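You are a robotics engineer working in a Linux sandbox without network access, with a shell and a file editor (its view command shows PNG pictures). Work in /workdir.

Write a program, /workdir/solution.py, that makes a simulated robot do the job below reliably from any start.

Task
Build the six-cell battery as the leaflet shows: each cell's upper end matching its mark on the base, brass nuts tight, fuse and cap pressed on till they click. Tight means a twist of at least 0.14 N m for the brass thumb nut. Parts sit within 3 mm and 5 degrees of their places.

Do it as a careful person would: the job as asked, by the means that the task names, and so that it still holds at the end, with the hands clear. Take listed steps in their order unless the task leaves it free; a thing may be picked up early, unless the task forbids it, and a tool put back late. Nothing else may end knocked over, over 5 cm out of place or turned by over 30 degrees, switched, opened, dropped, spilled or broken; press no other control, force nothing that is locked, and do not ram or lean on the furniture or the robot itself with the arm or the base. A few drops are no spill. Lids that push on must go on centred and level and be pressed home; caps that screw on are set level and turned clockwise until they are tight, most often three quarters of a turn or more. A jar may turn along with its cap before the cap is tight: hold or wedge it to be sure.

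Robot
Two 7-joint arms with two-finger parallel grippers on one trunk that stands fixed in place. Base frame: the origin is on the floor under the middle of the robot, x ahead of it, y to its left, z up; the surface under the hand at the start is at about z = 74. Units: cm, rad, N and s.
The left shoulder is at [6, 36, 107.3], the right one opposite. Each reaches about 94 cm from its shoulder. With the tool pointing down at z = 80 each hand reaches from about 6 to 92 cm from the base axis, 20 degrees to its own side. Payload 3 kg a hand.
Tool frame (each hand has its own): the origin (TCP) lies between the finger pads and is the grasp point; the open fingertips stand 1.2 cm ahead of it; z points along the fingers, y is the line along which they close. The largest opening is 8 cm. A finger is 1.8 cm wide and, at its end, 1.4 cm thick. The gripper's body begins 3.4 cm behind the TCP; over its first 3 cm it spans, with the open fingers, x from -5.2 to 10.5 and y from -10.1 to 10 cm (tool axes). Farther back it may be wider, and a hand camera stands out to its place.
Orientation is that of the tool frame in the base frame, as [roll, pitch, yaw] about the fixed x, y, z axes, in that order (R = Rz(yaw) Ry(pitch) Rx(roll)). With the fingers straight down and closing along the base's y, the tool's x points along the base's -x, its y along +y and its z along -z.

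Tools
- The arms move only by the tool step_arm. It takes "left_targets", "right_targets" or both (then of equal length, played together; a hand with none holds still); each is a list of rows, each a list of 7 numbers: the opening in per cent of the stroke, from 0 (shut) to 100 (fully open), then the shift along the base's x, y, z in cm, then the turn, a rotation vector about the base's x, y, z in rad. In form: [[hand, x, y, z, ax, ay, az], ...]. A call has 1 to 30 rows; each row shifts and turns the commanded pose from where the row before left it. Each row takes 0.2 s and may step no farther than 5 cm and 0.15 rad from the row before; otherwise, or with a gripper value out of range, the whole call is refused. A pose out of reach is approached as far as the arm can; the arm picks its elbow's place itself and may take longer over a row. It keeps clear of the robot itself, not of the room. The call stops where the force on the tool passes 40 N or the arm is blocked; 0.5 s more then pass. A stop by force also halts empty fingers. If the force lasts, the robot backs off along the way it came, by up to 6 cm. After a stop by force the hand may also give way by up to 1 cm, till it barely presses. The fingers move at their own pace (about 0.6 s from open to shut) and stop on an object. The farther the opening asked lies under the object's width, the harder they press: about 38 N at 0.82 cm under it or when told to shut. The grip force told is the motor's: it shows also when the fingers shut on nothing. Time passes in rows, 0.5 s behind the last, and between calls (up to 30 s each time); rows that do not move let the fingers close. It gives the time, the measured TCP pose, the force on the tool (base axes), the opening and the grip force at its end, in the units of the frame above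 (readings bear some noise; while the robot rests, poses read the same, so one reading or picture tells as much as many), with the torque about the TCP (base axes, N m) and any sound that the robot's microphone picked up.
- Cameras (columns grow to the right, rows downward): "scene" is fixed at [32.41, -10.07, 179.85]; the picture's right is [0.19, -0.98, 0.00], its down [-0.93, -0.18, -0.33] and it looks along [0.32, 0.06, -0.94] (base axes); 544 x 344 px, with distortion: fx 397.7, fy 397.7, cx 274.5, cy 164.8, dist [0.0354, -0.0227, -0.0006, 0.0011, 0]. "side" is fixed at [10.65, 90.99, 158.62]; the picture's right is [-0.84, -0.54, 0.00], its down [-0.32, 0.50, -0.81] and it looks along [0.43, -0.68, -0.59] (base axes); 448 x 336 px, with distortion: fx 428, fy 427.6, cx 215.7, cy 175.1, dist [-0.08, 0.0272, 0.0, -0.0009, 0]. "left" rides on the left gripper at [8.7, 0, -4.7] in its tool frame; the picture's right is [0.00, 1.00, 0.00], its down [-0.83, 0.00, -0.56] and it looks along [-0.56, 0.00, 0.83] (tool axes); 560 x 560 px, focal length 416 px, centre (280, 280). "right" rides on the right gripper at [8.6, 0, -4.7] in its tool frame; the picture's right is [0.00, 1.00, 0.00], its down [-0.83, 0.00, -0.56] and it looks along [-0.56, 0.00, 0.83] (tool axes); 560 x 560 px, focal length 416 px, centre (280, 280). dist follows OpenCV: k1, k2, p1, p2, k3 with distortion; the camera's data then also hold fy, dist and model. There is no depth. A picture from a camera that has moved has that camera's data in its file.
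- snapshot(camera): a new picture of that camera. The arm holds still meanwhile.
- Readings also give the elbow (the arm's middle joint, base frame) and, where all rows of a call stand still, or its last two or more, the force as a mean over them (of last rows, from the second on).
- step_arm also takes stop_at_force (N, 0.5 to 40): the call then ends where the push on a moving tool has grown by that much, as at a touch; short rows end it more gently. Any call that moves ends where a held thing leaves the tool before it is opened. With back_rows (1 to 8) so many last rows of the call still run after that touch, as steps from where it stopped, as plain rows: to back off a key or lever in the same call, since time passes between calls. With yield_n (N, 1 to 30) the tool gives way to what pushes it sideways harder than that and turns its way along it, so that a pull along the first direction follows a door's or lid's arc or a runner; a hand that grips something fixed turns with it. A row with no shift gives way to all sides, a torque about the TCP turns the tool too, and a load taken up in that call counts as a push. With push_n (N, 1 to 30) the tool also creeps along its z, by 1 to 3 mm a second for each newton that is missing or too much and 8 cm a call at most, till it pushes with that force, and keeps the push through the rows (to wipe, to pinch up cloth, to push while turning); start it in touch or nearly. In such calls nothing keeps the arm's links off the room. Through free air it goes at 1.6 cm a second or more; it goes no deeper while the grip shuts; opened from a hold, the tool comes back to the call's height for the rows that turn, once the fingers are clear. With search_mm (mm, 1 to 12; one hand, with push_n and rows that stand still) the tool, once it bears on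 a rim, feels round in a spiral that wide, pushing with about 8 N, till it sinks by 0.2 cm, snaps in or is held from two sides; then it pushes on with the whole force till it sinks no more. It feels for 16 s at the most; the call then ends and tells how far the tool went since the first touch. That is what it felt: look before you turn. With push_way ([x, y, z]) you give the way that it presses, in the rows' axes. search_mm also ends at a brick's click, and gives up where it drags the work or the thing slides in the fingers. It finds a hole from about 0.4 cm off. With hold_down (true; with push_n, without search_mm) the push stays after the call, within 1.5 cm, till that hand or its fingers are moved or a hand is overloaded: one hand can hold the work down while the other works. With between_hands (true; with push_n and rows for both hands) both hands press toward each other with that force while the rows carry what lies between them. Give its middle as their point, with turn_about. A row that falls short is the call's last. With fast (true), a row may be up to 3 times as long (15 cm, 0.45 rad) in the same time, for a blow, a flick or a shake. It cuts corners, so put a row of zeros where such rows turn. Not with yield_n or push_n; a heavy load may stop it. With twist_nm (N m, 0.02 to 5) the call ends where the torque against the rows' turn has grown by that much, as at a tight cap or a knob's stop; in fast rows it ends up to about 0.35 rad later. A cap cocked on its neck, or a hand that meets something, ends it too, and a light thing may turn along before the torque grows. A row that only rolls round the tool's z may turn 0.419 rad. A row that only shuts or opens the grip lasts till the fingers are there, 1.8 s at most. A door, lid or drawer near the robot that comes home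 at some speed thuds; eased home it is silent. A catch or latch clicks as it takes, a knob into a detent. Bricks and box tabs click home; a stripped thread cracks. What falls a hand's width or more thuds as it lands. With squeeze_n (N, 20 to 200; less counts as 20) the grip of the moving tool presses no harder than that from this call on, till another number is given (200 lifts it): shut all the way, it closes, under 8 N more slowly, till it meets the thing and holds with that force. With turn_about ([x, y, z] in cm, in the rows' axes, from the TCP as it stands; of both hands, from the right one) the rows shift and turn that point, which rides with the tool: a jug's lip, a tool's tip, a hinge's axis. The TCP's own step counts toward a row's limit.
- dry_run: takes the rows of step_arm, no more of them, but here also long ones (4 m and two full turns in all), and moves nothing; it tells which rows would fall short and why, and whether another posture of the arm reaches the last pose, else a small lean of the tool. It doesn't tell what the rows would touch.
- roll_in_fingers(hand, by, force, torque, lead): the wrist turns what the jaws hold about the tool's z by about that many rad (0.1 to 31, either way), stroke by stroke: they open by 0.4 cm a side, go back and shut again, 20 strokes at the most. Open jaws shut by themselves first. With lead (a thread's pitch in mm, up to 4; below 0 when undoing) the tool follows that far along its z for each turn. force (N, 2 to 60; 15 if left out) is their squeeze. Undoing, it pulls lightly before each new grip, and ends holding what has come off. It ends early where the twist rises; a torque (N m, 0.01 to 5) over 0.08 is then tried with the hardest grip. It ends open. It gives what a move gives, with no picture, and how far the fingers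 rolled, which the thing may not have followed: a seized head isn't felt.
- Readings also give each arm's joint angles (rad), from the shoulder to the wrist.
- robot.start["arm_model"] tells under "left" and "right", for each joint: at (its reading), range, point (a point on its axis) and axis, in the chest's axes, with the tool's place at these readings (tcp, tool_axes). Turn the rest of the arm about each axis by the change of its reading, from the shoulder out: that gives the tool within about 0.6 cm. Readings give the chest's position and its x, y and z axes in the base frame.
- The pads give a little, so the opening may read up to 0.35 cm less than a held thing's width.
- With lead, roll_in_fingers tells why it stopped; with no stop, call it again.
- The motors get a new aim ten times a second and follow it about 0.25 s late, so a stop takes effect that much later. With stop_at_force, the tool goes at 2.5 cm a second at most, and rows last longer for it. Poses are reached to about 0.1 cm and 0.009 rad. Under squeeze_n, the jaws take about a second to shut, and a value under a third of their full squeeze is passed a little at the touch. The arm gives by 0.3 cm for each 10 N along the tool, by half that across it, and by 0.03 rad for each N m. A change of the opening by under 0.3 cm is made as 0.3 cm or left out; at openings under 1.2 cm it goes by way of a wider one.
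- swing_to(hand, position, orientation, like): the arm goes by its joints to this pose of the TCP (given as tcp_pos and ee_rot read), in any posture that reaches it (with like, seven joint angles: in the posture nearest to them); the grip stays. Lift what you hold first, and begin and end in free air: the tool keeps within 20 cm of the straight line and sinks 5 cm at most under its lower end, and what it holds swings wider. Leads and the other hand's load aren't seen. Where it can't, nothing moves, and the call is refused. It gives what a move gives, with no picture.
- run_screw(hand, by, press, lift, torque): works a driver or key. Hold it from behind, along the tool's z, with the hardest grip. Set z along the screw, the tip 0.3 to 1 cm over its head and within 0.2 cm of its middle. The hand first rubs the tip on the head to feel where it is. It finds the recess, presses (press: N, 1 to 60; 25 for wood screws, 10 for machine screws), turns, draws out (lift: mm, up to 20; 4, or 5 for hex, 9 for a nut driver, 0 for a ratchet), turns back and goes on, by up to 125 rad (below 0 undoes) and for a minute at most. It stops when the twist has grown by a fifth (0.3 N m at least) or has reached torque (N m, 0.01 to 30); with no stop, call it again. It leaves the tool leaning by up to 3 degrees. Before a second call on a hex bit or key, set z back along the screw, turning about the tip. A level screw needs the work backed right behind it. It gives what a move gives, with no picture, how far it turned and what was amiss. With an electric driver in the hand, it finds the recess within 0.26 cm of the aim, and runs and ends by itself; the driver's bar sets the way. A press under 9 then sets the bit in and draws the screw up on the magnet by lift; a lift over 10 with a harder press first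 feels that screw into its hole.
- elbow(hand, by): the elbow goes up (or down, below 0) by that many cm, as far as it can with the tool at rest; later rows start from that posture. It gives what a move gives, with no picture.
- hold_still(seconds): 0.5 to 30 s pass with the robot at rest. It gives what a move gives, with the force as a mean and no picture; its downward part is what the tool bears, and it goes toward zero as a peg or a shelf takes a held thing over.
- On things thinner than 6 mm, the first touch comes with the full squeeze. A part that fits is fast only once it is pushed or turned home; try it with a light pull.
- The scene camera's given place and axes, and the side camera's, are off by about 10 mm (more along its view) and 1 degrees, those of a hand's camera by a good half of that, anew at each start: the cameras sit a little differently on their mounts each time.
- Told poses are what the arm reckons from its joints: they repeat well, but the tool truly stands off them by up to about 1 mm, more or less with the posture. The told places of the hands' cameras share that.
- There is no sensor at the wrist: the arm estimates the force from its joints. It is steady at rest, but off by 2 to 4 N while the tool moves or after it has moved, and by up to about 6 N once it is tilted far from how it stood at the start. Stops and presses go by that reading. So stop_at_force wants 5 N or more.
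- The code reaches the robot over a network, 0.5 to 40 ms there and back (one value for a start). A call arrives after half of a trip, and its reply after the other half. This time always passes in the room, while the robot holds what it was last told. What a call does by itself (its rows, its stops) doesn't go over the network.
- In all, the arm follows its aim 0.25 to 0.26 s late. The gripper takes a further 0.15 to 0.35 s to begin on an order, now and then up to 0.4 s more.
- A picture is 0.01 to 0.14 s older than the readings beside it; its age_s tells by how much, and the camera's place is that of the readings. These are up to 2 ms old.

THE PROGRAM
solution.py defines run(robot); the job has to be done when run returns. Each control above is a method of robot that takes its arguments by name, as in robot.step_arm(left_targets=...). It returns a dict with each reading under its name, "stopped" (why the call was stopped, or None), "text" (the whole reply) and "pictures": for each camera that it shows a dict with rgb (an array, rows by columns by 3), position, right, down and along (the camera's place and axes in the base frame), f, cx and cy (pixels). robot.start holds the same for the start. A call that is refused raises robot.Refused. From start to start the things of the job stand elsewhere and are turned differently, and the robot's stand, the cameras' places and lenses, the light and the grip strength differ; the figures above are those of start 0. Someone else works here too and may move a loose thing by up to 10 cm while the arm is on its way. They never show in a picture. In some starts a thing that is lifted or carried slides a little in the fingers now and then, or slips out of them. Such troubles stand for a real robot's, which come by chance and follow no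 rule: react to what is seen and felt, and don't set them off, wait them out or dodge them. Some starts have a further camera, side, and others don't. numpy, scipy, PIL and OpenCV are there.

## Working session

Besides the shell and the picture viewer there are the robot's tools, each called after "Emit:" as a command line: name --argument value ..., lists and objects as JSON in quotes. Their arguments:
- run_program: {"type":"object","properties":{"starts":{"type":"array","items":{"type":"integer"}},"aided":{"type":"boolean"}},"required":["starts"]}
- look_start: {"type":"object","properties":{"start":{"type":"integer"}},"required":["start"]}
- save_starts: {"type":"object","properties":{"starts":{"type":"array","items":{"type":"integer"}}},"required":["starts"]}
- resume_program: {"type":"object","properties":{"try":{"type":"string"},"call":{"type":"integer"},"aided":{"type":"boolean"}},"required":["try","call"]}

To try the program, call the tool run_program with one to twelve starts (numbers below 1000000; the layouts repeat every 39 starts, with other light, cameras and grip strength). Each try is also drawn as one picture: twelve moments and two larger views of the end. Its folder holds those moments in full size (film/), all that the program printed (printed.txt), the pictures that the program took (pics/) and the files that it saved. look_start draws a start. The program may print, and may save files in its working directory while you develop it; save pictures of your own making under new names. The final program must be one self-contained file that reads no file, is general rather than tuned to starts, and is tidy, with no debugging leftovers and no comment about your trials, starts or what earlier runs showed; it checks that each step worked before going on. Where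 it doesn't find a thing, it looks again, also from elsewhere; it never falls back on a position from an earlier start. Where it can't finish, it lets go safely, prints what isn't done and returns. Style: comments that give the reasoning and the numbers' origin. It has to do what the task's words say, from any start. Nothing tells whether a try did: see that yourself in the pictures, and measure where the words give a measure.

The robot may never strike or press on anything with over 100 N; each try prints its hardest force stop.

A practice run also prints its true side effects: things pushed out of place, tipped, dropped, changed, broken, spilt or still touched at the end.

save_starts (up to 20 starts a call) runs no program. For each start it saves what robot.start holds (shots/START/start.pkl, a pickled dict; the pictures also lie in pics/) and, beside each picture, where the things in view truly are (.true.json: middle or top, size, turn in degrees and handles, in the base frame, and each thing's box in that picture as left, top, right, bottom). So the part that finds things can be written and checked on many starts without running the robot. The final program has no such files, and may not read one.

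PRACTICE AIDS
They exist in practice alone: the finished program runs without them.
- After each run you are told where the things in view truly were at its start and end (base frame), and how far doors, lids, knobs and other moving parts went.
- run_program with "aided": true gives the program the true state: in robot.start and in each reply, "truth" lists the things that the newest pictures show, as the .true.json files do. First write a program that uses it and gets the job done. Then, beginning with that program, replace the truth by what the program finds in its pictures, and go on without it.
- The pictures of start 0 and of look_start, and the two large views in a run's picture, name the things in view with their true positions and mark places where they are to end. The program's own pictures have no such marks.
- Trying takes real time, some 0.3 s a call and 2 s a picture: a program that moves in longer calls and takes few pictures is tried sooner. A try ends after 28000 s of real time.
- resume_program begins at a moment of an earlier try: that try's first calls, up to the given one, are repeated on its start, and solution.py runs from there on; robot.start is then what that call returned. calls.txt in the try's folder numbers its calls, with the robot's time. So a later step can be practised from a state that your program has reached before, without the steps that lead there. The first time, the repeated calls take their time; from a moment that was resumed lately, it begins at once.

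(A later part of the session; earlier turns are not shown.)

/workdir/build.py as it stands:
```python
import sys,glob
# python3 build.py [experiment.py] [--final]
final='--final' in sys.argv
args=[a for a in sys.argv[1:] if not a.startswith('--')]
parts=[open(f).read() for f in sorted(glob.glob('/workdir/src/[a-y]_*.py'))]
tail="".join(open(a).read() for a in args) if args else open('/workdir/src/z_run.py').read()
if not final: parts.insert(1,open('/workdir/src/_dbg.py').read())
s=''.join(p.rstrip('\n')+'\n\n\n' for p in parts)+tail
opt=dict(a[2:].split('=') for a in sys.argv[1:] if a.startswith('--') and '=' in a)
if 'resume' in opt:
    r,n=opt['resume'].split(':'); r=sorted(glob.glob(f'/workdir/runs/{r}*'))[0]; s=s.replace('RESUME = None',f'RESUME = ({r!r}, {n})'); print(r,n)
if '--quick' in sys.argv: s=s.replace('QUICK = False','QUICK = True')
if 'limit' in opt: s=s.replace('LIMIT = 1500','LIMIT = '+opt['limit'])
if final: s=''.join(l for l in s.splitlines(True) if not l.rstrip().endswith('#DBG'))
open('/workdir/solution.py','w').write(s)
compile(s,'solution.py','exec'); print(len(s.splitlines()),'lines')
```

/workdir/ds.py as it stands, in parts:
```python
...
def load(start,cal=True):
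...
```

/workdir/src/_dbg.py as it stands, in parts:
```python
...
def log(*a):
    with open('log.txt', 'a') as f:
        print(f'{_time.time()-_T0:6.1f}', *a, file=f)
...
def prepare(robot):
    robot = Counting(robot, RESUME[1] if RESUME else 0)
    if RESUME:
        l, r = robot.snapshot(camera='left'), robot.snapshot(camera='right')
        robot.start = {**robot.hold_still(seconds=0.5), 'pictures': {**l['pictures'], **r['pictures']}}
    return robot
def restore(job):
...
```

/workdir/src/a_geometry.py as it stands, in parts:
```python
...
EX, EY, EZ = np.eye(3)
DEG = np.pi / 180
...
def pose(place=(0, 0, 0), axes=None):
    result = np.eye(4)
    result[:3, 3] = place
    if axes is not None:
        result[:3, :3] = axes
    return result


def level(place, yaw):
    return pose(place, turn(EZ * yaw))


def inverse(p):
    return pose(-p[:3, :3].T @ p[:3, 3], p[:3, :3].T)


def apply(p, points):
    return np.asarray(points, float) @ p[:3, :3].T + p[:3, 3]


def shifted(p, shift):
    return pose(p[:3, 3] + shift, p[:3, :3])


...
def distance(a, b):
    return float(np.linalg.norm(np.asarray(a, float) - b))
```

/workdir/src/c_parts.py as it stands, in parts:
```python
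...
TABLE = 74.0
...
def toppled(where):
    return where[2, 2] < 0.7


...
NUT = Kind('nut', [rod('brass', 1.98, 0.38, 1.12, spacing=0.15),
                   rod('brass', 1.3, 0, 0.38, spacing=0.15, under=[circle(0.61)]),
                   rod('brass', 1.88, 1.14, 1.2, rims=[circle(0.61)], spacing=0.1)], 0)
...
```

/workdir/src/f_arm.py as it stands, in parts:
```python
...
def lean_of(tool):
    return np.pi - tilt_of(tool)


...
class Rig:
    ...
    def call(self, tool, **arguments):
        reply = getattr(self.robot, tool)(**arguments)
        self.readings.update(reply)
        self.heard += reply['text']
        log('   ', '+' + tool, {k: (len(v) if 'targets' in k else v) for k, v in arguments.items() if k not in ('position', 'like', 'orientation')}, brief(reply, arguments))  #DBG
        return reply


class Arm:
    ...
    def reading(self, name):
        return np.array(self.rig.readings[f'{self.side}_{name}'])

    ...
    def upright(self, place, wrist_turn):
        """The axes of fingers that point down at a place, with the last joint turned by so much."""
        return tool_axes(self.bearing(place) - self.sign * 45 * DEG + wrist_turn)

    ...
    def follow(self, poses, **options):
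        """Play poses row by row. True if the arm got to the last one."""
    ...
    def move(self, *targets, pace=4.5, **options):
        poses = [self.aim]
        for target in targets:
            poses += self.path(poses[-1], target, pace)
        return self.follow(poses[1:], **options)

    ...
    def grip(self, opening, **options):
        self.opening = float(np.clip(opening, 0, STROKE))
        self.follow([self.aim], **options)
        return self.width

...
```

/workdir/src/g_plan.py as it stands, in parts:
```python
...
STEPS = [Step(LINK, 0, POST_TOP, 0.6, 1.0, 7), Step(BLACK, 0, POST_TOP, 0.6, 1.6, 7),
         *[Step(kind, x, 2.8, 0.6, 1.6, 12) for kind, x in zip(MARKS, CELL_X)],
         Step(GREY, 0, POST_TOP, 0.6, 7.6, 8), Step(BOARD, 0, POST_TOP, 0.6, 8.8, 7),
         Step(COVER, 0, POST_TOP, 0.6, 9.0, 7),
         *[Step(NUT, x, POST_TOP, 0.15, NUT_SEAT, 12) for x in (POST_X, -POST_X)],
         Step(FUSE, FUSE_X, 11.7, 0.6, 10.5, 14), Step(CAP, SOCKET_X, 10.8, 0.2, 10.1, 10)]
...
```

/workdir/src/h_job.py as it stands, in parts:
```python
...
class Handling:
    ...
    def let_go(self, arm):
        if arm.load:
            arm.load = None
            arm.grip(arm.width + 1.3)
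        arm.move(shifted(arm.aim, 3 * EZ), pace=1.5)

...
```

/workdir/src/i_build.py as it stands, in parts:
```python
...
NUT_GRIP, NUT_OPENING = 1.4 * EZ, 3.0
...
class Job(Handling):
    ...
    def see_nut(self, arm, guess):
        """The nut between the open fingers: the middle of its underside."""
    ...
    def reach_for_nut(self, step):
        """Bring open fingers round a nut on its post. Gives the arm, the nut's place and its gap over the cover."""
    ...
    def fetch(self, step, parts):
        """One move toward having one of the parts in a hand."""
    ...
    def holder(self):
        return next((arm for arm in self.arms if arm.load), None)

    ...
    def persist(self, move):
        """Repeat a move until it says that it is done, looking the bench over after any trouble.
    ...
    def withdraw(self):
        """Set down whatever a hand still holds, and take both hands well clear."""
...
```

```bash
cd /workdir && cat > exp/friction.py <<'EOF'
def run(robot):
    robot = prepare(robot)
    job = Job(robot)
    step = [s for s in STEPS if s.kind is NUT][0]
    def get():
        if job.holder(): return True
        job.fetch(None, [p for p in job.bench.loose if p.kind is NUT and not toppled(p.pose) and p.pose[2, 3] < TABLE + 0.3])
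    job.persist(get)
    arm = job.holder()
    nut = arm.load.pose[:3, 3].copy()
    log('FR held', arm.held[:3, 3], lean_of(arm.aim) / DEG, nut)
    down = arm.load.pose @ inverse(arm.held)
    arm.move(shifted(down, 0.05 * EZ), pace=0.5, stop_at_force=6)
    arm.load = None
    for squeeze in (200, 20, 200, 20):
        arm.grip(3.0)
        arm.move(shifted(down, 0.5 * EZ))
        arm.grip(0, squeeze_n=squeeze)
        job.rig.call('hold_still', seconds=0.5)
        f0, z0, out = arm.reading('ft_force')[2], arm.pose[2, 3], []
        g, w = arm.reading('gripper_force'), arm.width
        for k in range(9):
            arm.opening = 0
            r = job.rig.call('step_arm', **{arm.side + '_targets': [[0, 0, 0, -0.15, 0, 0, 0]]})
            out.append(f"{z0 - arm.pose[2, 3]:.2f}:{arm.reading('ft_force')[2] - f0:.0f}")
            arm.aim = shifted(arm.aim, -0.15 * EZ)
            if r['stopped']:
                arm.aim = arm.pose
                break
            if z0 - arm.pose[2, 3] > 0.55: break
        job.rig.call('hold_still', seconds=2)
        out.append(f"rest {z0 - arm.pose[2, 3]:.2f}:{arm.reading('ft_force')[2] - f0:.0f}")
        log('FR', squeeze, g, w, *out)
        arm.move(shifted(arm.pose, 0.0 * EZ)); arm.grip(3.0)
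    job.withdraw()
EOF
python3 build.py exp/friction.py --limit=9000
```

```text
2559 lines
```

Emit:
run_program --starts '[217,220,228,127]' --aided true

```text
start 217: the program ran to its end; ended at 227 s after 170 calls; force stops 0; side effects: none; picture: runs/053_start217/film.png
truly, at the start (base frame, cm): battery base middle [64.5, 4.9, 79.4], turned -172.0 degrees; link strip middle [56.2, 25.8, 75.7], turned -95.0 degrees; black cell holder middle [70.3, 27.0, 76.0], turned -92.0 degrees; grey cell holder middle [37.8, 18.0, 74.6], turned -31.0 degrees; contact board middle [78.0, 31.5, 76.3], turned -93.0 degrees; battery cover middle [64.3, 27.2, 75.9], turned -92.0 degrees; lithium cell middle [70.7, -28.7, 77.5], turned -180.0 degrees; lithium cell middle [68.6, -14.8, 78.1], turned -88.0 degrees; lithium cell middle [81.3, -18.9, 77.5], turned -143.0 degrees; lithium cell middle [73.6, -9.4, 78.1], turned -88.0 degrees; lithium cell middle [77.5, 10.8, 77.5], turned -1.0 degrees; lithium cell middle [68.7, -20.0, 78.1], turned -88.0 degrees; brass thumb nut middle [64.8, -2.4, 74.6], turned 64.0 degrees; brass thumb nut middle [48.7, 5.5, 74.6], turned 94.0 degrees; purple fuse middle [42.5, -22.7, 74.4], turned 5.0 degrees; red socket cap middle [50.0, 11.7, 74.8], turned -110.0 degrees
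truly, at the end (base frame, cm): battery base middle [64.5, 4.9, 79.4], turned -172.0 degrees; link strip middle [56.2, 25.8, 75.7], turned -95.0 degrees; black cell holder middle [70.3, 27.0, 76.0], turned -92.0 degrees; grey cell holder middle [37.8, 18.0, 74.6], turned -31.0 degrees; contact board middle [78.0, 31.5, 76.3], turned -93.0 degrees; battery cover middle [64.3, 27.2, 75.9], turned -92.0 degrees; lithium cell middle [70.7, -28.7, 77.5], turned -180.0 degrees; lithium cell middle [68.6, -14.8, 78.1], turned -88.0 degrees; lithium cell middle [81.3, -18.9, 77.5], turned -143.0 degrees; lithium cell middle [73.6, -9.4, 78.1], turned -88.0 degrees; lithium cell middle [77.5, 10.8, 77.5], turned -1.0 degrees; lithium cell middle [68.7, -20.0, 78.1], turned -88.0 degrees; brass thumb nut middle [65.0, -2.0, 74.6], turned 59.0 degrees; brass thumb nut middle [48.7, 5.5, 74.6], turned 94.0 degrees; purple fuse middle [42.5, -22.7, 74.4], turned 5.0 degrees; red socket cap middle [50.0, 11.7, 74.8], turned -110.0 degrees

start 220: the program ran to its end; ended at 223 s after 170 calls; force stops 0; side effects: none; picture: runs/053_start220/film.png
truly, at the start (base frame, cm): battery base middle [66.1, 0.5, 79.4], turned -88.0 degrees; link strip middle [57.3, 22.8, 75.7], turned -90.0 degrees; black cell holder middle [69.3, 22.9, 76.0], turned -90.0 degrees; grey cell holder middle [46.2, 28.9, 75.0], turned 58.0 degrees; contact board middle [75.3, 22.9, 76.4], turned -90.0 degrees; battery cover middle [41.8, 1.5, 74.5], turned -27.0 degrees; lithium cell middle [72.2, -33.2, 77.5], turned 73.0 degrees; lithium cell middle [68.9, -20.1, 78.1], turned -85.0 degrees; lithium cell middle [72.7, 6.9, 77.5], turned -123.0 degrees; lithium cell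 middle [73.6, -14.5, 78.1], turned -85.0 degrees; lithium cell middle [73.0, -5.6, 77.5], turned 97.0 degrees; lithium cell middle [69.4, -25.3, 78.1], turned -85.0 degrees; brass thumb nut middle [48.4, -31.0, 74.6], turned -169.0 degrees; brass thumb nut middle [57.6, -2.3, 74.6], turned -34.0 degrees; purple fuse middle [41.0, -8.0, 74.4], turned 16.0 degrees; red socket cap middle [83.4, -20.8, 74.8], turned 123.0 degrees
truly, at the end (base frame, cm): battery base middle [66.1, 0.5, 79.4], turned -88.0 degrees; link strip middle [57.3, 22.8, 75.7], turned -90.0 degrees; black cell holder middle [69.3, 22.9, 76.0], turned -90.0 degrees; grey cell holder middle [46.2, 28.9, 75.0], turned 58.0 degrees; contact board middle [75.3, 22.9, 76.4], turned -90.0 degrees; battery cover middle [41.8, 1.5, 74.5], turned -27.0 degrees; lithium cell middle [72.2, -33.2, 77.5], turned 73.0 degrees; lithium cell middle [68.9, -20.1, 78.1], turned -85.0 degrees; lithium cell middle [72.7, 6.9, 77.5], turned -123.0 degrees; lithium cell middle [73.6, -14.5, 78.1], turned -85.0 degrees; lithium cell middle [73.0, -5.6, 77.5], turned 97.0 degrees; lithium cell middle [69.4, -25.3, 78.1], turned -85.0 degrees; brass thumb nut middle [48.4, -31.0, 74.6], turned -169.0 degrees; brass thumb nut middle [57.9, -2.3, 74.6], turned -30.0 degrees; purple fuse middle [41.0, -8.0, 74.4], turned 16.0 degrees; red socket cap middle [83.4, -20.8, 74.8], turned 123.0 degrees

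start 228: the program ran to its end; ended at 312 s after 239 calls; force stops 3, the hardest at 42 N; side effects: none; picture: runs/053_start228/film.png
truly, at the start (base frame, cm): battery base middle [63.0, 0.0, 79.4], turned -90.0 degrees; link strip middle [45.3, -3.0, 74.3], turned 9.0 degrees; black cell holder middle [69.2, 6.1, 75.3], turned -92.0 degrees; grey cell holder middle [44.5, 18.3, 75.0], turned 15.0 degrees; contact board middle [75.7, 22.2, 76.4], turned -89.0 degrees; battery cover middle [53.8, 27.5, 75.7], turned -167.0 degrees; lithium cell middle [53.4, 2.8, 77.5], turned 159.0 degrees; lithium cell middle [71.3, -19.3, 78.1], turned -86.0 degrees; lithium cell middle [74.1, -7.1, 77.5], turned -179.0 degrees; lithium cell middle [76.1, -13.7, 78.1], turned -86.0 degrees; lithium cell middle [74.3, -1.3, 77.5], turned 169.0 degrees; lithium cell middle [71.6, -24.5, 78.1], turned -86.0 degrees; brass thumb nut middle [68.4, -32.1, 74.6], turned -142.0 degrees; brass thumb nut middle [39.0, -17.0, 74.6], turned 111.0 degrees; purple fuse middle [45.6, -17.2, 74.4], turned -168.0 degrees; red socket cap middle [41.8, -29.1, 74.8], turned -20.0 degrees
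truly, at the end (base frame, cm): battery base middle [63.0, 0.0, 79.4], turned -90.0 degrees; link strip middle [45.3, -3.0, 74.3], turned 9.0 degrees; black cell holder middle [69.2, 6.1, 75.3], turned -92.0 degrees; grey cell holder middle [44.5, 18.3, 75.0], turned 15.0 degrees; contact board middle [75.7, 22.2, 76.4], turned -89.0 degrees; battery cover middle [53.8, 27.5, 75.7], turned -167.0 degrees; lithium cell middle [53.4, 2.8, 77.5], turned 159.0 degrees; lithium cell middle [71.3, -19.3, 78.1], turned -86.0 degrees; lithium cell middle [74.1, -7.1, 77.5], turned -179.0 degrees; lithium cell middle [76.1, -13.7, 78.1], turned -86.0 degrees; lithium cell middle [74.3, -1.3, 77.5], turned 169.0 degrees; lithium cell middle [71.6, -24.5, 78.1], turned -86.0 degrees; brass thumb nut middle [68.7, -37.4, 74.6], turned -143.0 degrees; brass thumb nut middle [39.0, -16.8, 74.6], turned 117.0 degrees; purple fuse middle [45.6, -17.2, 74.4], turned -168.0 degrees; red socket cap middle [41.8, -29.1, 74.8], turned -20.0 degrees
Looking again, as the nut is no longer where it was.

start 127: the program ran to its end; ended at 312 s after 239 calls; force stops 1, the hardest at 40 N; side effects: none; picture: runs/053_start127/film.png
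truly, at the start (base frame, cm): battery base middle [63.3, -4.4, 79.4], turned -83.0 degrees; link strip middle [66.8, 12.4, 75.5], turned -159.0 degrees; black cell holder middle [50.2, -3.1, 74.6], turned 42.0 degrees; grey cell holder middle [72.2, -3.3, 74.6], turned -96.0 degrees; contact board middle [82.1, 22.3, 75.4], turned 2.0 degrees; battery cover middle [49.4, 19.5, 75.4], turned 65.0 degrees; lithium cell middle [78.1, -24.9, 77.5], turned -179.0 degrees; lithium cell middle [66.9, -26.0, 78.1], turned -98.0 degrees; lithium cell middle [36.4, -6.9, 77.5], turned 17.0 degrees; lithium cell middle [72.8, -21.5, 78.1], turned -98.0 degrees; lithium cell middle [49.5, -37.8, 77.5], turned -14.0 degrees; lithium cell middle [66.2, -31.2, 78.1], turned -98.0 degrees; brass thumb nut middle [44.5, -20.3, 74.6], turned -119.0 degrees; brass thumb nut middle [82.2, -34.4, 74.6], turned -137.0 degrees; purple fuse middle [78.3, -3.9, 74.4], turned 99.0 degrees; red socket cap middle [74.4, -15.2, 74.8], turned 158.0 degrees
truly, at the end (base frame, cm): battery base middle [63.3, -4.4, 79.4], turned -83.0 degrees; link strip middle [66.8, 12.4, 75.5], turned -159.0 degrees; black cell holder middle [50.2, -3.1, 74.6], turned 42.0 degrees; grey cell holder middle [72.2, -3.3, 74.6], turned -96.0 degrees; contact board middle [82.1, 22.3, 75.4], turned 2.0 degrees; battery cover middle [49.4, 19.5, 75.4], turned 65.0 degrees; lithium cell middle [78.1, -24.9, 77.5], turned -179.0 degrees; lithium cell middle [66.9, -26.0, 78.1], turned -98.0 degrees; lithium cell middle [36.4, -6.9, 77.5], turned 17.0 degrees; lithium cell middle [72.8, -21.5, 78.1], turned -98.0 degrees; lithium cell middle [49.5, -37.8, 77.5], turned -14.0 degrees; lithium cell middle [66.2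, -31.2, 78.1], turned -98.0 degrees; brass thumb nut middle [34.8, -21.8, 74.6], turned -76.0 degrees; brass thumb nut middle [82.2, -34.4, 74.6], turned -137.0 degrees; purple fuse middle [78.3, -3.9, 74.4], turned 99.0 degrees; red socket cap middle [74.4, -15.2, 74.8], turned 158.0 degrees
Looking again, as the nut is no longer where it was.
```

```bash
cd /workdir && cp old/final_1.py solution.py; grep " FR " runs/053_*/log.txt | cut -c10-
```

```text
start127/log.txt: 269.7 FR held [-0.016  0.026  1.282] 3.53672576933479e-05 [ 34.788 -21.92   74.   ]
start127/log.txt: 278.1 FR 200 24.1 1.92 0.01:2 0.02:7 0.02:9 0.02:13 0.13:13 0.26:13 0.47:14 0.51:15 0.51:18 rest 0.51:20
start127/log.txt: 284.7 FR 20 19.2 1.92 0.02:2 0.02:6 0.02:10 0.03:12 0.14:12 0.33:12 0.44:12 0.44:15 0.44:17 rest 0.44:17
start127/log.txt: 290.7 FR 200 23.9 1.92 0.02:2 0.02:7 0.02:9 0.03:13 0.14:13 0.31:13 0.41:14 0.52:17 0.53:21 rest 0.53:21
start127/log.txt: 297.1 FR 20 19.0 1.89 0.00:4 0.00:7 0.00:10 0.05:11 0.18:12 0.30:12 0.42:13 0.49:15 0.49:17 rest 0.49:16
start217/log.txt: 175.8 FR held [-0.106  0.008  1.39 ] 4.277397445869494e-05 [64.855 -2.274 74.   ]
start217/log.txt: 184.8 FR 200 26.6 1.86 0.03:2 0.03:6 0.02:8 0.02:12 0.03:13 0.07:16 0.07:19 0.07:21 0.07:24 rest 0.07:24
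start217/log.txt: 193.8 FR 20 18.2 1.86 0.00:2 0.00:6 0.01:8 0.07:10 0.07:13 0.07:15 0.08:19 0.08:21 0.08:24 rest 0.07:24
start217/log.txt: 204.1 FR 200 26.4 1.86 0.01:4 0.01:6 0.01:9 0.01:11 0.01:13 0.08:15 0.08:18 0.08:20 0.09:24 rest 0.07:23
start217/log.txt: 214.3 FR 20 17.9 1.86 0.01:2 0.01:6 0.01:8 0.08:12 0.08:14 0.08:16 0.09:20 0.09:22 0.09:25 rest 0.09:25
start220/log.txt: 177.6 FR held [-0.006  0.034  1.356] 1.5056462232904015e-05 [57.551 -2.186 74.   ]
start220/log.txt: 186.6 FR 200 25.1 1.89 0.01:2 0.01:7 0.01:9 0.01:13 0.03:15 0.15:17 0.22:17 0.36:17 0.57:18 rest 0.57:18
start220/log.txt: 195.8 FR 20 19.7 1.89 0.00:2 0.00:5 0.00:9 0.00:11 0.17:13 0.25:15 0.27:15 0.41:14 0.50:16 rest 0.50:16
start220/log.txt: 205.0 FR 200 24.8 1.89 0.00:2 0.00:5 0.00:9 0.01:11 0.02:15 0.11:16 0.29:17 0.30:17 0.50:17 rest 0.50:17
start220/log.txt: 214.5 FR 20 19.2 1.89 0.07:2 0.07:5 0.07:9 0.08:11 0.23:14 0.26:14 0.35:15 0.55:14 0.58:17 rest 0.58:17
start228/log.txt: 244.8 FR held [0.006 0.013 1.432] 7.572640158247346e-05 [ 38.939 -16.873  74.   ]
start228/log.txt: 253.5 FR 200 44.7 1.85 0.02:3 0.02:6 0.02:13 0.02:17 0.02:23 0.02:26 0.11:30 0.12:36 0.09:1 rest 0.12:1
start228/log.txt: 261.6 FR 20 17.2 1.89 0.00:4 0.01:9 0.03:11 0.05:15 0.05:21 0.06:25 0.06:32 0.07:35 0.07:38 rest 0.07:37
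start228/log.txt: 270.5 FR 200 44.8 1.84 0.01:3 0.01:9 0.01:13 0.01:20 0.01:23 0.05:27 0.05:31 0.06:35 0.01:1 rest 0.03:4
start228/log.txt: 279.4 FR 20 17.7 1.88 0.00:6 0.01:10 0.06:13 0.06:17 0.07:22 0.07:26 0.08:31 0.08:36 0.05:1 rest 0.07:2
```

```bash
cd /workdir; grep -n "STATE" runs/052_start217/log.txt | tail -4; grep -n " TQ" runs/052_start217/log.txt | sed -n '1p;$p'; tail -3 runs/052_start217/calls.txt | cut -c1-200; grep -n "STATE" runs/052_start220/log.txt | tail -2; cat exp/forget.py; tail -5 runs/050_start144/printed.txt | cut -c1-200; grep -n "def go" -A32 src/h_job.py; grep -n "def views_from" -A22 src/h_job.py
```

```text
990: 913.3 STATE 733 12
1002: 917.9 STATE 741 12
1061:1020.1 STATE 784 12
1070:1023.5 STATE 790 13
1390:1535.8 TQ -8.2 h True base 0.0 nut 1.0 torque 0.01 0.09 grip 25.9 
1648:1908.5 TQ 8.2 h True base 0.0 nut 0.0 torque 0.15 0.13 grip 26.2 
1289 1483.4 s step_arm
1290 1484.6 s step_arm
1291 1486.6 s swing_to
985: 960.5 STATE 713 12
993: 964.2 STATE 718 13
def run(robot):
    robot = prepare(robot)  #DBG
    job = Job(robot)
    restore(job)
    job.bench.loose, job.stale = [], True
    try:
        job.build()
        print('The battery is built.')
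    except (Failure, robot.Refused) as failure:
        left = [step.kind.name for step in STEPS[job.done:]] + ['tightening the nuts'] * (not job.tight)
        print(f'Stopped because {failure}. Not done: {", ".join(left)}.')
    job.withdraw()
    truth(job, 'all')  #DBG
    self.locate(views, Part(kind, step.place(battery.pose, step.seat)).solids(), kind in (FUSE, CAP))
    ~~~~~~~~~~~^^^^^^^^^^^^^^^^^^^^^^^^^^^^^^^^^^^^^^^^^^^^^^^^^^^^^^^^^^^^^^^^^^^^^^^^^^^^^^^^^^^^^^
  File "solution.py", line 2156, in locate
    raise Trouble('the battery is no longer where it was')
<run_path>.Trouble: the battery is no longer where it was
54:    def go(self, arm, target):
55-        """Up, across and down to the target, or to the lowest place over it that is 1.5 cm clear."""
56-        arm.other.park()
57-        relief = self.bench.relief(arm.load)
58-        heights = np.maximum(relief.wide, relief.clutter)
59-        points = np.vstack([HAND, finger_points(arm.opening)])
60-        if arm.load:
61-            points = np.vstack([points, apply(arm.held, arm.load.kind.surface[::10])])
62-
63-        def lack(tool):
64-            return max(1.5 - headroom(heights, apply(tool, points)), 0)
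65-
66-        target = shifted(target, lack(target) * EZ)
67-        if distance(arm.aim[:2, 3], target[:2, 3]) > 15 and arm.load is not self.bench.battery:
68-            # On a long way, keep over a standing cell's height: one may have been moved.
69-            heights = np.maximum(heights, 7.6)
70-        for top in np.arange(min(arm.aim[2, 3], target[2, 3]), 112, 1.0):
71-            up, over = (at_height(end, max(end[2, 3], top)) for end in (arm.aim, target))
72-            if not any(lack(tool) > 0.05 for tool in [up, *arm.path(up, over, 1.5)]):
73-                break
74-        # A row's pause at each corner keeps the arm from cutting it.
75-        corners = [corner for corner, end in ((up, arm.aim), (over, target)) if corner[2, 3] > end[2, 3] + 0.01] * 2
76-        arm.move(*sorted(corners, key=lambda corner: corner is over), target)
77-
78-    def views_from(self, arm, tool, spread):
79-        """Two views, from spread cm to both sides of a tool pose, the nearer one first."""
80-        places = [tool @ pose((0, y, 0)) for y in (-spread, spread)]
81-        views = []
82-        for place in sorted(places, key=lambda place: distance(place[:3, 3], arm.aim[:3, 3])):
83-            # At the end of its reach the arm looks from a little nearer.
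84-            inward = unit((arm.shoulder - place[:3, 3]) * (1, 1, 0))
85-            self.go(arm, shifted(place, inward * max(1.5 - arm.reach_left(place), 0)))
86-            views.append(arm.look())
78:    def views_from(self, arm, tool, spread):
79-        """Two views, from spread cm to both sides of a tool pose, the nearer one first."""
80-        places = [tool @ pose((0, y, 0)) for y in (-spread, spread)]
81-        views = []
82-        for place in sorted(places, key=lambda place: distance(place[:3, 3], arm.aim[:3, 3])):
83-            # At the end of its reach the arm looks from a little nearer.
84-            inward = unit((arm.shoulder - place[:3, 3]) * (1, 1, 0))
85-            self.go(arm, shifted(place, inward * max(1.5 - arm.reach_left(place), 0)))
86-            views.append(arm.look())
87-        return views
88-
89-    def calibrate(self, arm, views, base):
90-        """Learn the error of a camera's mount from views all round the base."""
91-        camera = arm.camera
92-
93-        def fitted(guess, views):
94-            camera.mount = np.eye(4)
95-            # The mount's shift and its turn nearly make up for each other, so the fit settles slowly.
96-            where, share = fit(BASE.shape, views, guess, [1, 1, 0.002, 0.003, 0.003, 0.1],
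97-                               (1.5, 1, *(0.5, 0.25, 0.1, 0.05) * 3), with_mount=True)
98-            return where, share * painted_share(BASE, views, where)
99-
100-        middle = base[:3, 3] + 3 * EZ
```

```bash
cd /workdir && cat > exp/torque3.py <<'EOF'
MODES = 'PW'
def run(robot):
    robot = prepare(robot)
    job = Job(robot)
    restore(job)
    job.stale = True
    def yaws(step):
        r = robot.snapshot(camera='scene')['truth']
        place = apply(job.bench.battery.pose, (step.x, 0, 10.6))
        b = [t for t in r if 'battery base' in t['name']]
        n = sorted([t for t in r if 'brass' in t['name']], key=lambda t: distance(np.array(t['centre']), place))
        return np.array([b[0]['yaw'] if b else np.nan, n[0]['yaw'] if n and distance(np.array(n[0]['centre']), place) < 6 else np.nan])
    first, second = [s for s in STEPS if s.kind is NUT]
    def test(step, plan):
        arm, nut, gap = job.reach_for_nut(step)
        for kind, push in plan:
            height, opening = dict(h=(1.4, 0), W=(2.05, 0), P=(2.5, 1.3), E=(1.25, 0))[kind]
            arm.move(pose(nut + max(height, 1.4) * EZ, arm.aim[:3, :3]))
            arm.move(pose(nut + height * EZ, arm.upright(nut, 0)))
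            if kind == 'E':
                arm.follow([arm.aim] * 3, push_n=push); arm.aim = arm.pose
            arm.grip(opening, squeeze_n=200)
            y0, job.rig.heard, z0, w0 = yaws(step), '', arm.pose[2, 3], arm.width
            options = dict(push_n=push) if push else {}
            if push:
                arm.follow([arm.aim] * 6, **options)
            z1, f1, t0 = arm.pose[2, 3], arm.reading('ft_force')[2], arm.reading('wrist_torque')[2]
            free = arm.follow([arm.aim @ level((0, 0, 0), 0.1 * (k + 1)) for k in range(6)], **options)
            t1, g, f2, z2, w2 = arm.reading('wrist_torque')[2], arm.reading('gripper_force'), arm.reading('ft_force')[2], arm.pose[2, 3], arm.width
            y1 = yaws(step)
            job.rig.call('step_arm', **{arm.side + '_targets': [[100 * NUT_OPENING / 8 if kind != 'P' else 100 * opening / 8, 0, 0, 0, 0, 0, 0], [100 * NUT_OPENING / 8 if kind != 'P' else 100 * opening / 8, 0, 0, 2.0, 0, 0, 0]]}, stop_at_force=39)
            arm.opening = NUT_OPENING
            arm.aim = arm.pose
            arm.grip(NUT_OPENING)
            t2 = arm.reading('wrist_torque')[2]
            d = (y0 - y1 + 180) % 360 - 180
            log('TQ', step.x, kind, free, 'base', d[0], 'nut', d[1] - d[0], 'torque', round(t1 - t0, 2), round(t1 - t2, 2), 'grip', g, 'push', push, f1, f2, 'sank', round(z0 - z1, 2), round(z0 - z2, 2), 'w', w0, w2, 'CRACK' * ('crack' in job.rig.heard))
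            arm.move(pose(nut + 1.4 * EZ, arm.aim[:3, :3]))
            nut = job.see_nut(arm, nut)
        job.let_go(arm)
        return True
    job.persist(lambda: test(second, [('h', 0), ('P', 30), ('P', 30), ('W', 15), ('W', 15), ('W', 25), ('W', 25), ('W', 25)]))
    job.persist(lambda: test(first, [('h', 0), ('E', 25), ('E', 25), ('W', 25), ('W', 25)]))
    job.withdraw()
EOF
python3 build.py exp/torque3.py --resume=052_start217:790 --limit=9000
```

```text
/workdir/runs/052_start217 790
2568 lines
```

Emit:
resume_program --try "052_start217" --call 1291 --aided true

```text
start 217: the program ran to its end; ended at 1720 s after 217 calls; force stops 1, the hardest at 40 N; side effects: none; picture: runs/054_start217/film.png
truly, at the start (base frame, cm): battery base middle [64.5, 4.9, 79.4], turned -172.0 degrees; link strip middle [56.2, 25.8, 75.7], turned -95.0 degrees; black cell holder middle [70.3, 27.0, 76.0], turned -92.0 degrees; grey cell holder middle [37.8, 18.0, 74.6], turned -31.0 degrees; contact board middle [78.0, 31.5, 76.3], turned -93.0 degrees; battery cover middle [64.3, 27.2, 75.9], turned -92.0 degrees; lithium cell middle [70.7, -28.7, 77.5], turned -180.0 degrees; lithium cell middle [68.6, -14.8, 78.1], turned -88.0 degrees; lithium cell middle [81.3, -18.9, 77.5], turned -143.0 degrees; lithium cell middle [73.6, -9.4, 78.1], turned -88.0 degrees; lithium cell middle [77.5, 10.8, 77.5], turned -1.0 degrees; lithium cell middle [68.7, -20.0, 78.1], turned -88.0 degrees; brass thumb nut middle [64.8, -2.4, 74.6], turned 64.0 degrees; brass thumb nut middle [48.7, 5.5, 74.6], turned 94.0 degrees; purple fuse middle [42.5, -22.7, 74.4], turned 5.0 degrees; red socket cap middle [50.0, 11.7, 74.8], turned -110.0 degrees
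truly, at the end (base frame, cm): battery base middle [60.3, 3.4, 79.4], turned -177.0 degrees; link strip middle [60.2, 3.4, 75.3], turned -177.0 degrees; black cell holder middle [60.3, 3.4, 76.2], turned -177.0 degrees; grey cell holder middle [60.3, 3.4, 82.2], turned -177.0 degrees; contact board middle [60.2, 3.4, 83.8], turned -177.0 degrees; battery cover middle [60.2, 3.4, 83.5], turned -177.0 degrees; lithium cell middle [66.3, 3.8, 79.1], turned 139.0 degrees; lithium cell middle [59.1, 3.3, 79.1], turned -144.0 degrees; lithium cell middle [61.5, 3.5, 79.1], turned 161.0 degrees; lithium cell middle [63.9, 3.6, 79.1], turned -145.0 degrees; lithium cell middle [56.7, 3.2, 79.1], turned -148.0 degrees; lithium cell middle [54.4, 3.1, 79.1], turned -144.0 degrees; brass thumb nut middle [68.4, 3.8, 84.6], turned 108.0 degrees; brass thumb nut middle [52.1, 2.9, 84.6], turned 36.0 degrees; purple fuse middle [42.5, -22.7, 74.4], turned 5.0 degrees; red socket cap middle [50.0, 11.7, 74.8], turned -110.0 degrees
```

```bash
cd /workdir && cp old/final_1.py solution.py; grep " TQ\|TROUBLE" runs/054_*/log.txt | cut -c1-200
```

```text
  46.6 TQ -8.2 h True base 3.0 nut 0.0 torque 0.23 0.17 grip 25.9 push 0 -0.4 -1.2 sank 0.0 0.0 w 1.92 1.92 
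  57.3 TQ -8.2 P True base -1.0 nut 0.0 torque 0.25 0.15 grip 0.0 push 30 30.0 30.9 sank 0.14 0.12 w 1.32 1.29 
  68.5 TQ -8.2 P True base 0.0 nut 0.0 torque 0.01 -0.16 grip 0.0 push 30 30.0 30.6 sank 0.2 0.18 w 1.32 1.26 
  81.5 TQ -8.2 W True base -1.0 nut 1.0 torque -0.16 0.09 grip 26.3 push 15 14.1 13.9 sank 0.29 0.38 w 1.89 1.89 
  95.2 TQ -8.2 W True base 0.0 nut 1.0 torque -0.05 0.21 grip 25.9 push 15 13.5 13.7 sank 0.31 0.38 w 1.89 1.89 
 107.3 TQ -8.2 W True base 0.0 nut -1.0 torque 0.03 0.33 grip 25.9 push 25 24.7 23.5 sank 0.32 0.31 w 1.89 1.89 
 121.4 TQ -8.2 W True base 0.0 nut 0.0 torque -0.08 0.12 grip 26.3 push 25 24.1 23.8 sank 0.43 0.44 w 1.89 1.89 
 134.3 TQ -8.2 W True base -1.0 nut 1.0 torque -0.16 0.12 grip 25.9 push 25 24.7 25.2 sank 0.33 0.35 w 1.89 1.89 
 147.2 TQ 8.2 h True base 0.0 nut 0.0 torque 0.19 0.4 grip 25.8 push 0 -0.4 -1.2 sank 0.0 0.01 w 1.89 1.89 
 189.4 TQ 8.2 E True base 0.0 nut 30.0 torque 0.08 0.06 grip 26.0 push 25 26.8 23.5 sank 0.0 -0.02 w 1.92 1.89 
 240.5 TQ 8.2 E True base 0.0 nut 30.0 torque 0.29 0.19 grip 25.7 push 25 25.4 25.9 sank 0.02 0.04 w 1.89 1.89 
 254.4 TQ 8.2 W True base 0.0 nut 0.0 torque 0.34 0.35 grip 26.1 push 25 26.3 24.3 sank 0.33 0.32 w 1.86 1.86 
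 267.3 TQ 8.2 W True base 0.0 nut 0.0 torque 0.26 0.27 grip 25.8 push 25 25.5 24.9 sank 0.39 0.39 w 1.86 1.86 
```

```bash
cd /workdir; cat > tmp/gap.py <<'EOF'
# per tighten visit: measured gap, commanded first run-down (deg), then nut rotation per round
import glob,re,sys,numpy as np
for d in sorted(sum([glob.glob('/workdir/runs/'+a+'*') for a in sys.argv[1:]],[])):
    L=open(d+'/log.txt').read().splitlines(); out=[]; prev=None; side=0; soft=0; on=False; seen=None; new=True
    for l in L:
        w=l.split()
        if len(w)<2: continue
        if w[1]=='TQ': break
        if w[1]=='SEEN' and w[2]=='nut' and '[' in l: seen=float(l.split('[')[1].replace(']','').split()[2])-10; new=True; soft=0; side=int(float(l.split('[')[1].split()[0])>0)
        if w[1]=='STROKE':
            if w[2]=='0.7': hard=(w[3]=='False',np.degrees(float(w[4]))); on=True; g=w[5]
            else: soft+=np.degrees(float(w[2])) if w[3]=='True' else np.degrees(float(w[4]))%360
        if w[1]=='TRUTH':
            T=[(n.strip(),np.array(eval(p)),int(y)) for n,p,y,t in re.findall(r'([a-z][a-z ]*)\[([^\]]*)\]y(-?\d+)t(\w+)',l)]
            b=[t for t in T if t[0]=='base']; N=[t for t in T if t[0]=='nut' and t[1][2]>84]
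            if not b or len(N)<2: continue
            b=b[0]; a=np.radians(b[2]); N.sort(key=lambda t:(t[1]-b[1])@(np.cos(a),np.sin(a),0)); rel=[t[2]-b[2] for t in N]
            if prev and on:
                if new: out.append(f"|{'BA'[side]} g{seen:.2f}")
                out.append(f"{soft+hard[1]:.0f}{'!' if hard[0] else ''}>{(prev[side]-rel[side]+8)%360-8}"); new=False; soft=0
            prev=rel; on=False
    print(d.split('/')[-1].replace('_start',':'),g,' '.join(out))
EOF
python3 tmp/gap.py 049 051 052; grep TRUTH runs/052_start217/log.txt | grep -o " cover\[[^]]*\]" | uniq -c
```

```text
049:201 29.1 |A g0.25 1247!>304 10!>3 |B g0.04 152!>132 40>28 309!>41 |A g0.01 193!>0 10!>0
049:212 27.1 |A g0.06 419>59 328>322 328>304 19!>4 11!>-3 |B g0.05 340>1 52!>0 22!>0 |A g0.00 137!>21 6!>0
049:213 27.7 |A g0.27 1313!>237 10!>2 |B g0.04 311!>228 23!>14 |A g0.09 603>0 125>0 |A g0.02 257>0 300!>0 11!>0 |B g0.03 284!>22 24!>2 |A g0.03 108!>0 40>1 328>0 308!>0
049:214 31.8 |A g0.14 665>309 328>325 301!>38 14!>1 |B g0.06 201!>19 9!>-2 |A g0.02 49!>-1 40>19 58!>1
049:215 37.2 |A g0.21 1108!>314 11!>1 |B g0.00 172!>176 40>39 328>57 301!>2 |A g0.02 301!>0 13!>0
049:216 26.1 |A g0.16 924>214 328!>21 40>2 293!>1 |B g0.04 305!>112 3!>-1 |A g0.05 307!>0 8!>0
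049:217 25.5 |A g0.15 831>103 293!>191 22!>11 |B g0.01 113!>33 16!>1 |A g0.03 299!>1 19!>0
049:218 34.6 |A g0.13 700>343 328>330 308!>16 26!>8 |A g0.03 234!>2 7!>0 |B g0.05 321!>34 9!>6 |A g0.01 148!>1 14!>0
049:219 41.7 |A g0.04 287>284 328>323 329>327 292!>93 6!>-2 |B g0.02 164!>-4 11!>2 |A g0.02 194!>0 14!>7
049:220 25.0 |A g0.25 1210!>119 3!>-4 |B g-0.01 107>108 303!>230 19!>2 |A g0.02 250!>0 40>0 135>1 83>0 48!>0
049:221 26.3 |A g0.08 512>155 328>327 328>119 297!>1 40>1 107>1 |B g0.02 228>185 85!>10 22!>1 |A g0.03 277!>1 16!>0
049:222 32.1 |A g0.11 399>35 328>327 292!>295 21!>18 |B g0.02 206!>65 12!>5 |A g-0.00 15!>-6 14!>0
051:223 38.1 |A g0.19 941>208 293!>47 6!>2 |A g0.02 213!>2 12!>2 |B g0.07 342!>318 17!>1 |A g0.01 147!>0 13!>0
051:224 45.2 |A g0.14 741>36 328>203 303!>3 13!>-1 |A g0.02 207!>0 29!>11 |B g0.04 290!>93 12!>-1 |A g0.00 138!>0 10!>0
051:225 42.0 |A g0.13 755>40 78!>79 21!>20 |B g0.05 61!>64 7!>-2 |A g0.03 120>124 292!>46 38!>28
051:226 29.4 |A g0.03 305>297 328>327 328>312 299!>66 16!>2 |B g0.03 91!>0 2!>0 |A g0.03 267!>-1 15!>0
051:227 41.3 |A g0.18 941>224 86!>78 15!>15 |B g0.01 119!>87 40>29 327!>26 |A g0.01 38!>-1 12!>0
051:228 44.9 |A g0.19 949!>214 40>30 290!>-2 |B g0.04 276!>248 5!>7 |A g-0.04 7!>-2 8!>-2
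052:144 36.3 |A g0.21 864>139 140!>131 25!>26 |B g0.03 228!>212 26!>27 |A g0.01 64!>0 3!>0
052:149 28.1 |A g0.17 756!>38 41>40 65>65 328>181 292!>0 |B g0.04 308!>31 15!>6 |A g0.01 104>1 328>1 82!>1 15!>-4
052:151 45.1 |A g0.12 695>324 |A g-0.01 108!>57 3!>-1 |B g-0.01 79!>59 11!>16 |A g-0.02 2!>-6 7!>-3
052:217 26.0 |A g0.23 1175>316 296!>2 7!>1 |B g0.04 130!>72 40>12 292!>4 |A g0.04 335>0 328>1 295!>0 40>0 311!>1
052:220 24.6 |A g0.17 903>179 78!>63 40>12 316!>4 |B g0.02 230!>229 40>36 291!>62 |A g0.03 57>1 79!>0 24!>0
052:222 31.6 |A g0.03 270>270 329>329 328>275 |A g0.05 343!>110 8!>5 |B g0.09 282!>102 40>8 290!>2 |A g0.02 289!>1 19!>4
052:227 41.3 |A g0.17 915>181 199!>135 2!>-5 |B g0.02 211!>117 21!>5 |A g-0.03 15!>0 9!>-1
052:228 44.5 |A g0.12 530>169 328>323 87!>88 9!>9 |B g0.05 331!>333 40>40 296!>119 |A g-0.04 2!>0 2!>1
      1  cover[60.0, 4.0, 83.5]
```

```bash
cd /workdir && ls runs/054_start217/pics | grep -v scene | grep png | tail -30 | tr '\n' ' '; python3 - <<'EOF'
import glob,cv2,numpy as np,json
fs=[f for f in sorted(glob.glob('/workdir/runs/054_start217/pics/*.png'),key=lambda f:int(f.split('/')[-1].split('_')[0])) if 'scene' not in f and 'side' not in f]
fs=fs[-6:]
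ims=[cv2.imread(f) for f in fs]
a=cv2.resize(ims[-1],(560,560))
crops=[cv2.resize(im[220:400,190:370],(280,280),interpolation=cv2.INTER_CUBIC) for im in ims[:4]]
cv2.imwrite('pics/a.png',np.hstack([a,np.vstack([np.hstack(crops[:2]),np.hstack(crops[2:])])]))
EOF
```

```text
1383_right.png 1385_right.png 1387_right.png 1389_right.png 1391_right.png 1393_right.png 1395_right.png 1397_right.png 1399_right.png 1401_right.png 1403_right.png 1408_right.png 1410_right.png 1413_right.png 1423_right.png 1434_right.png 1445_right.png 1456_right.png 1467_right.png 1478_right.png 1489_right.png 1500_right.png 1503_right.png 1505_right.png 1508_right.png 1518_right.png 1530_right.png 1542_right.png 1553_right.png 1564_right.png 
```

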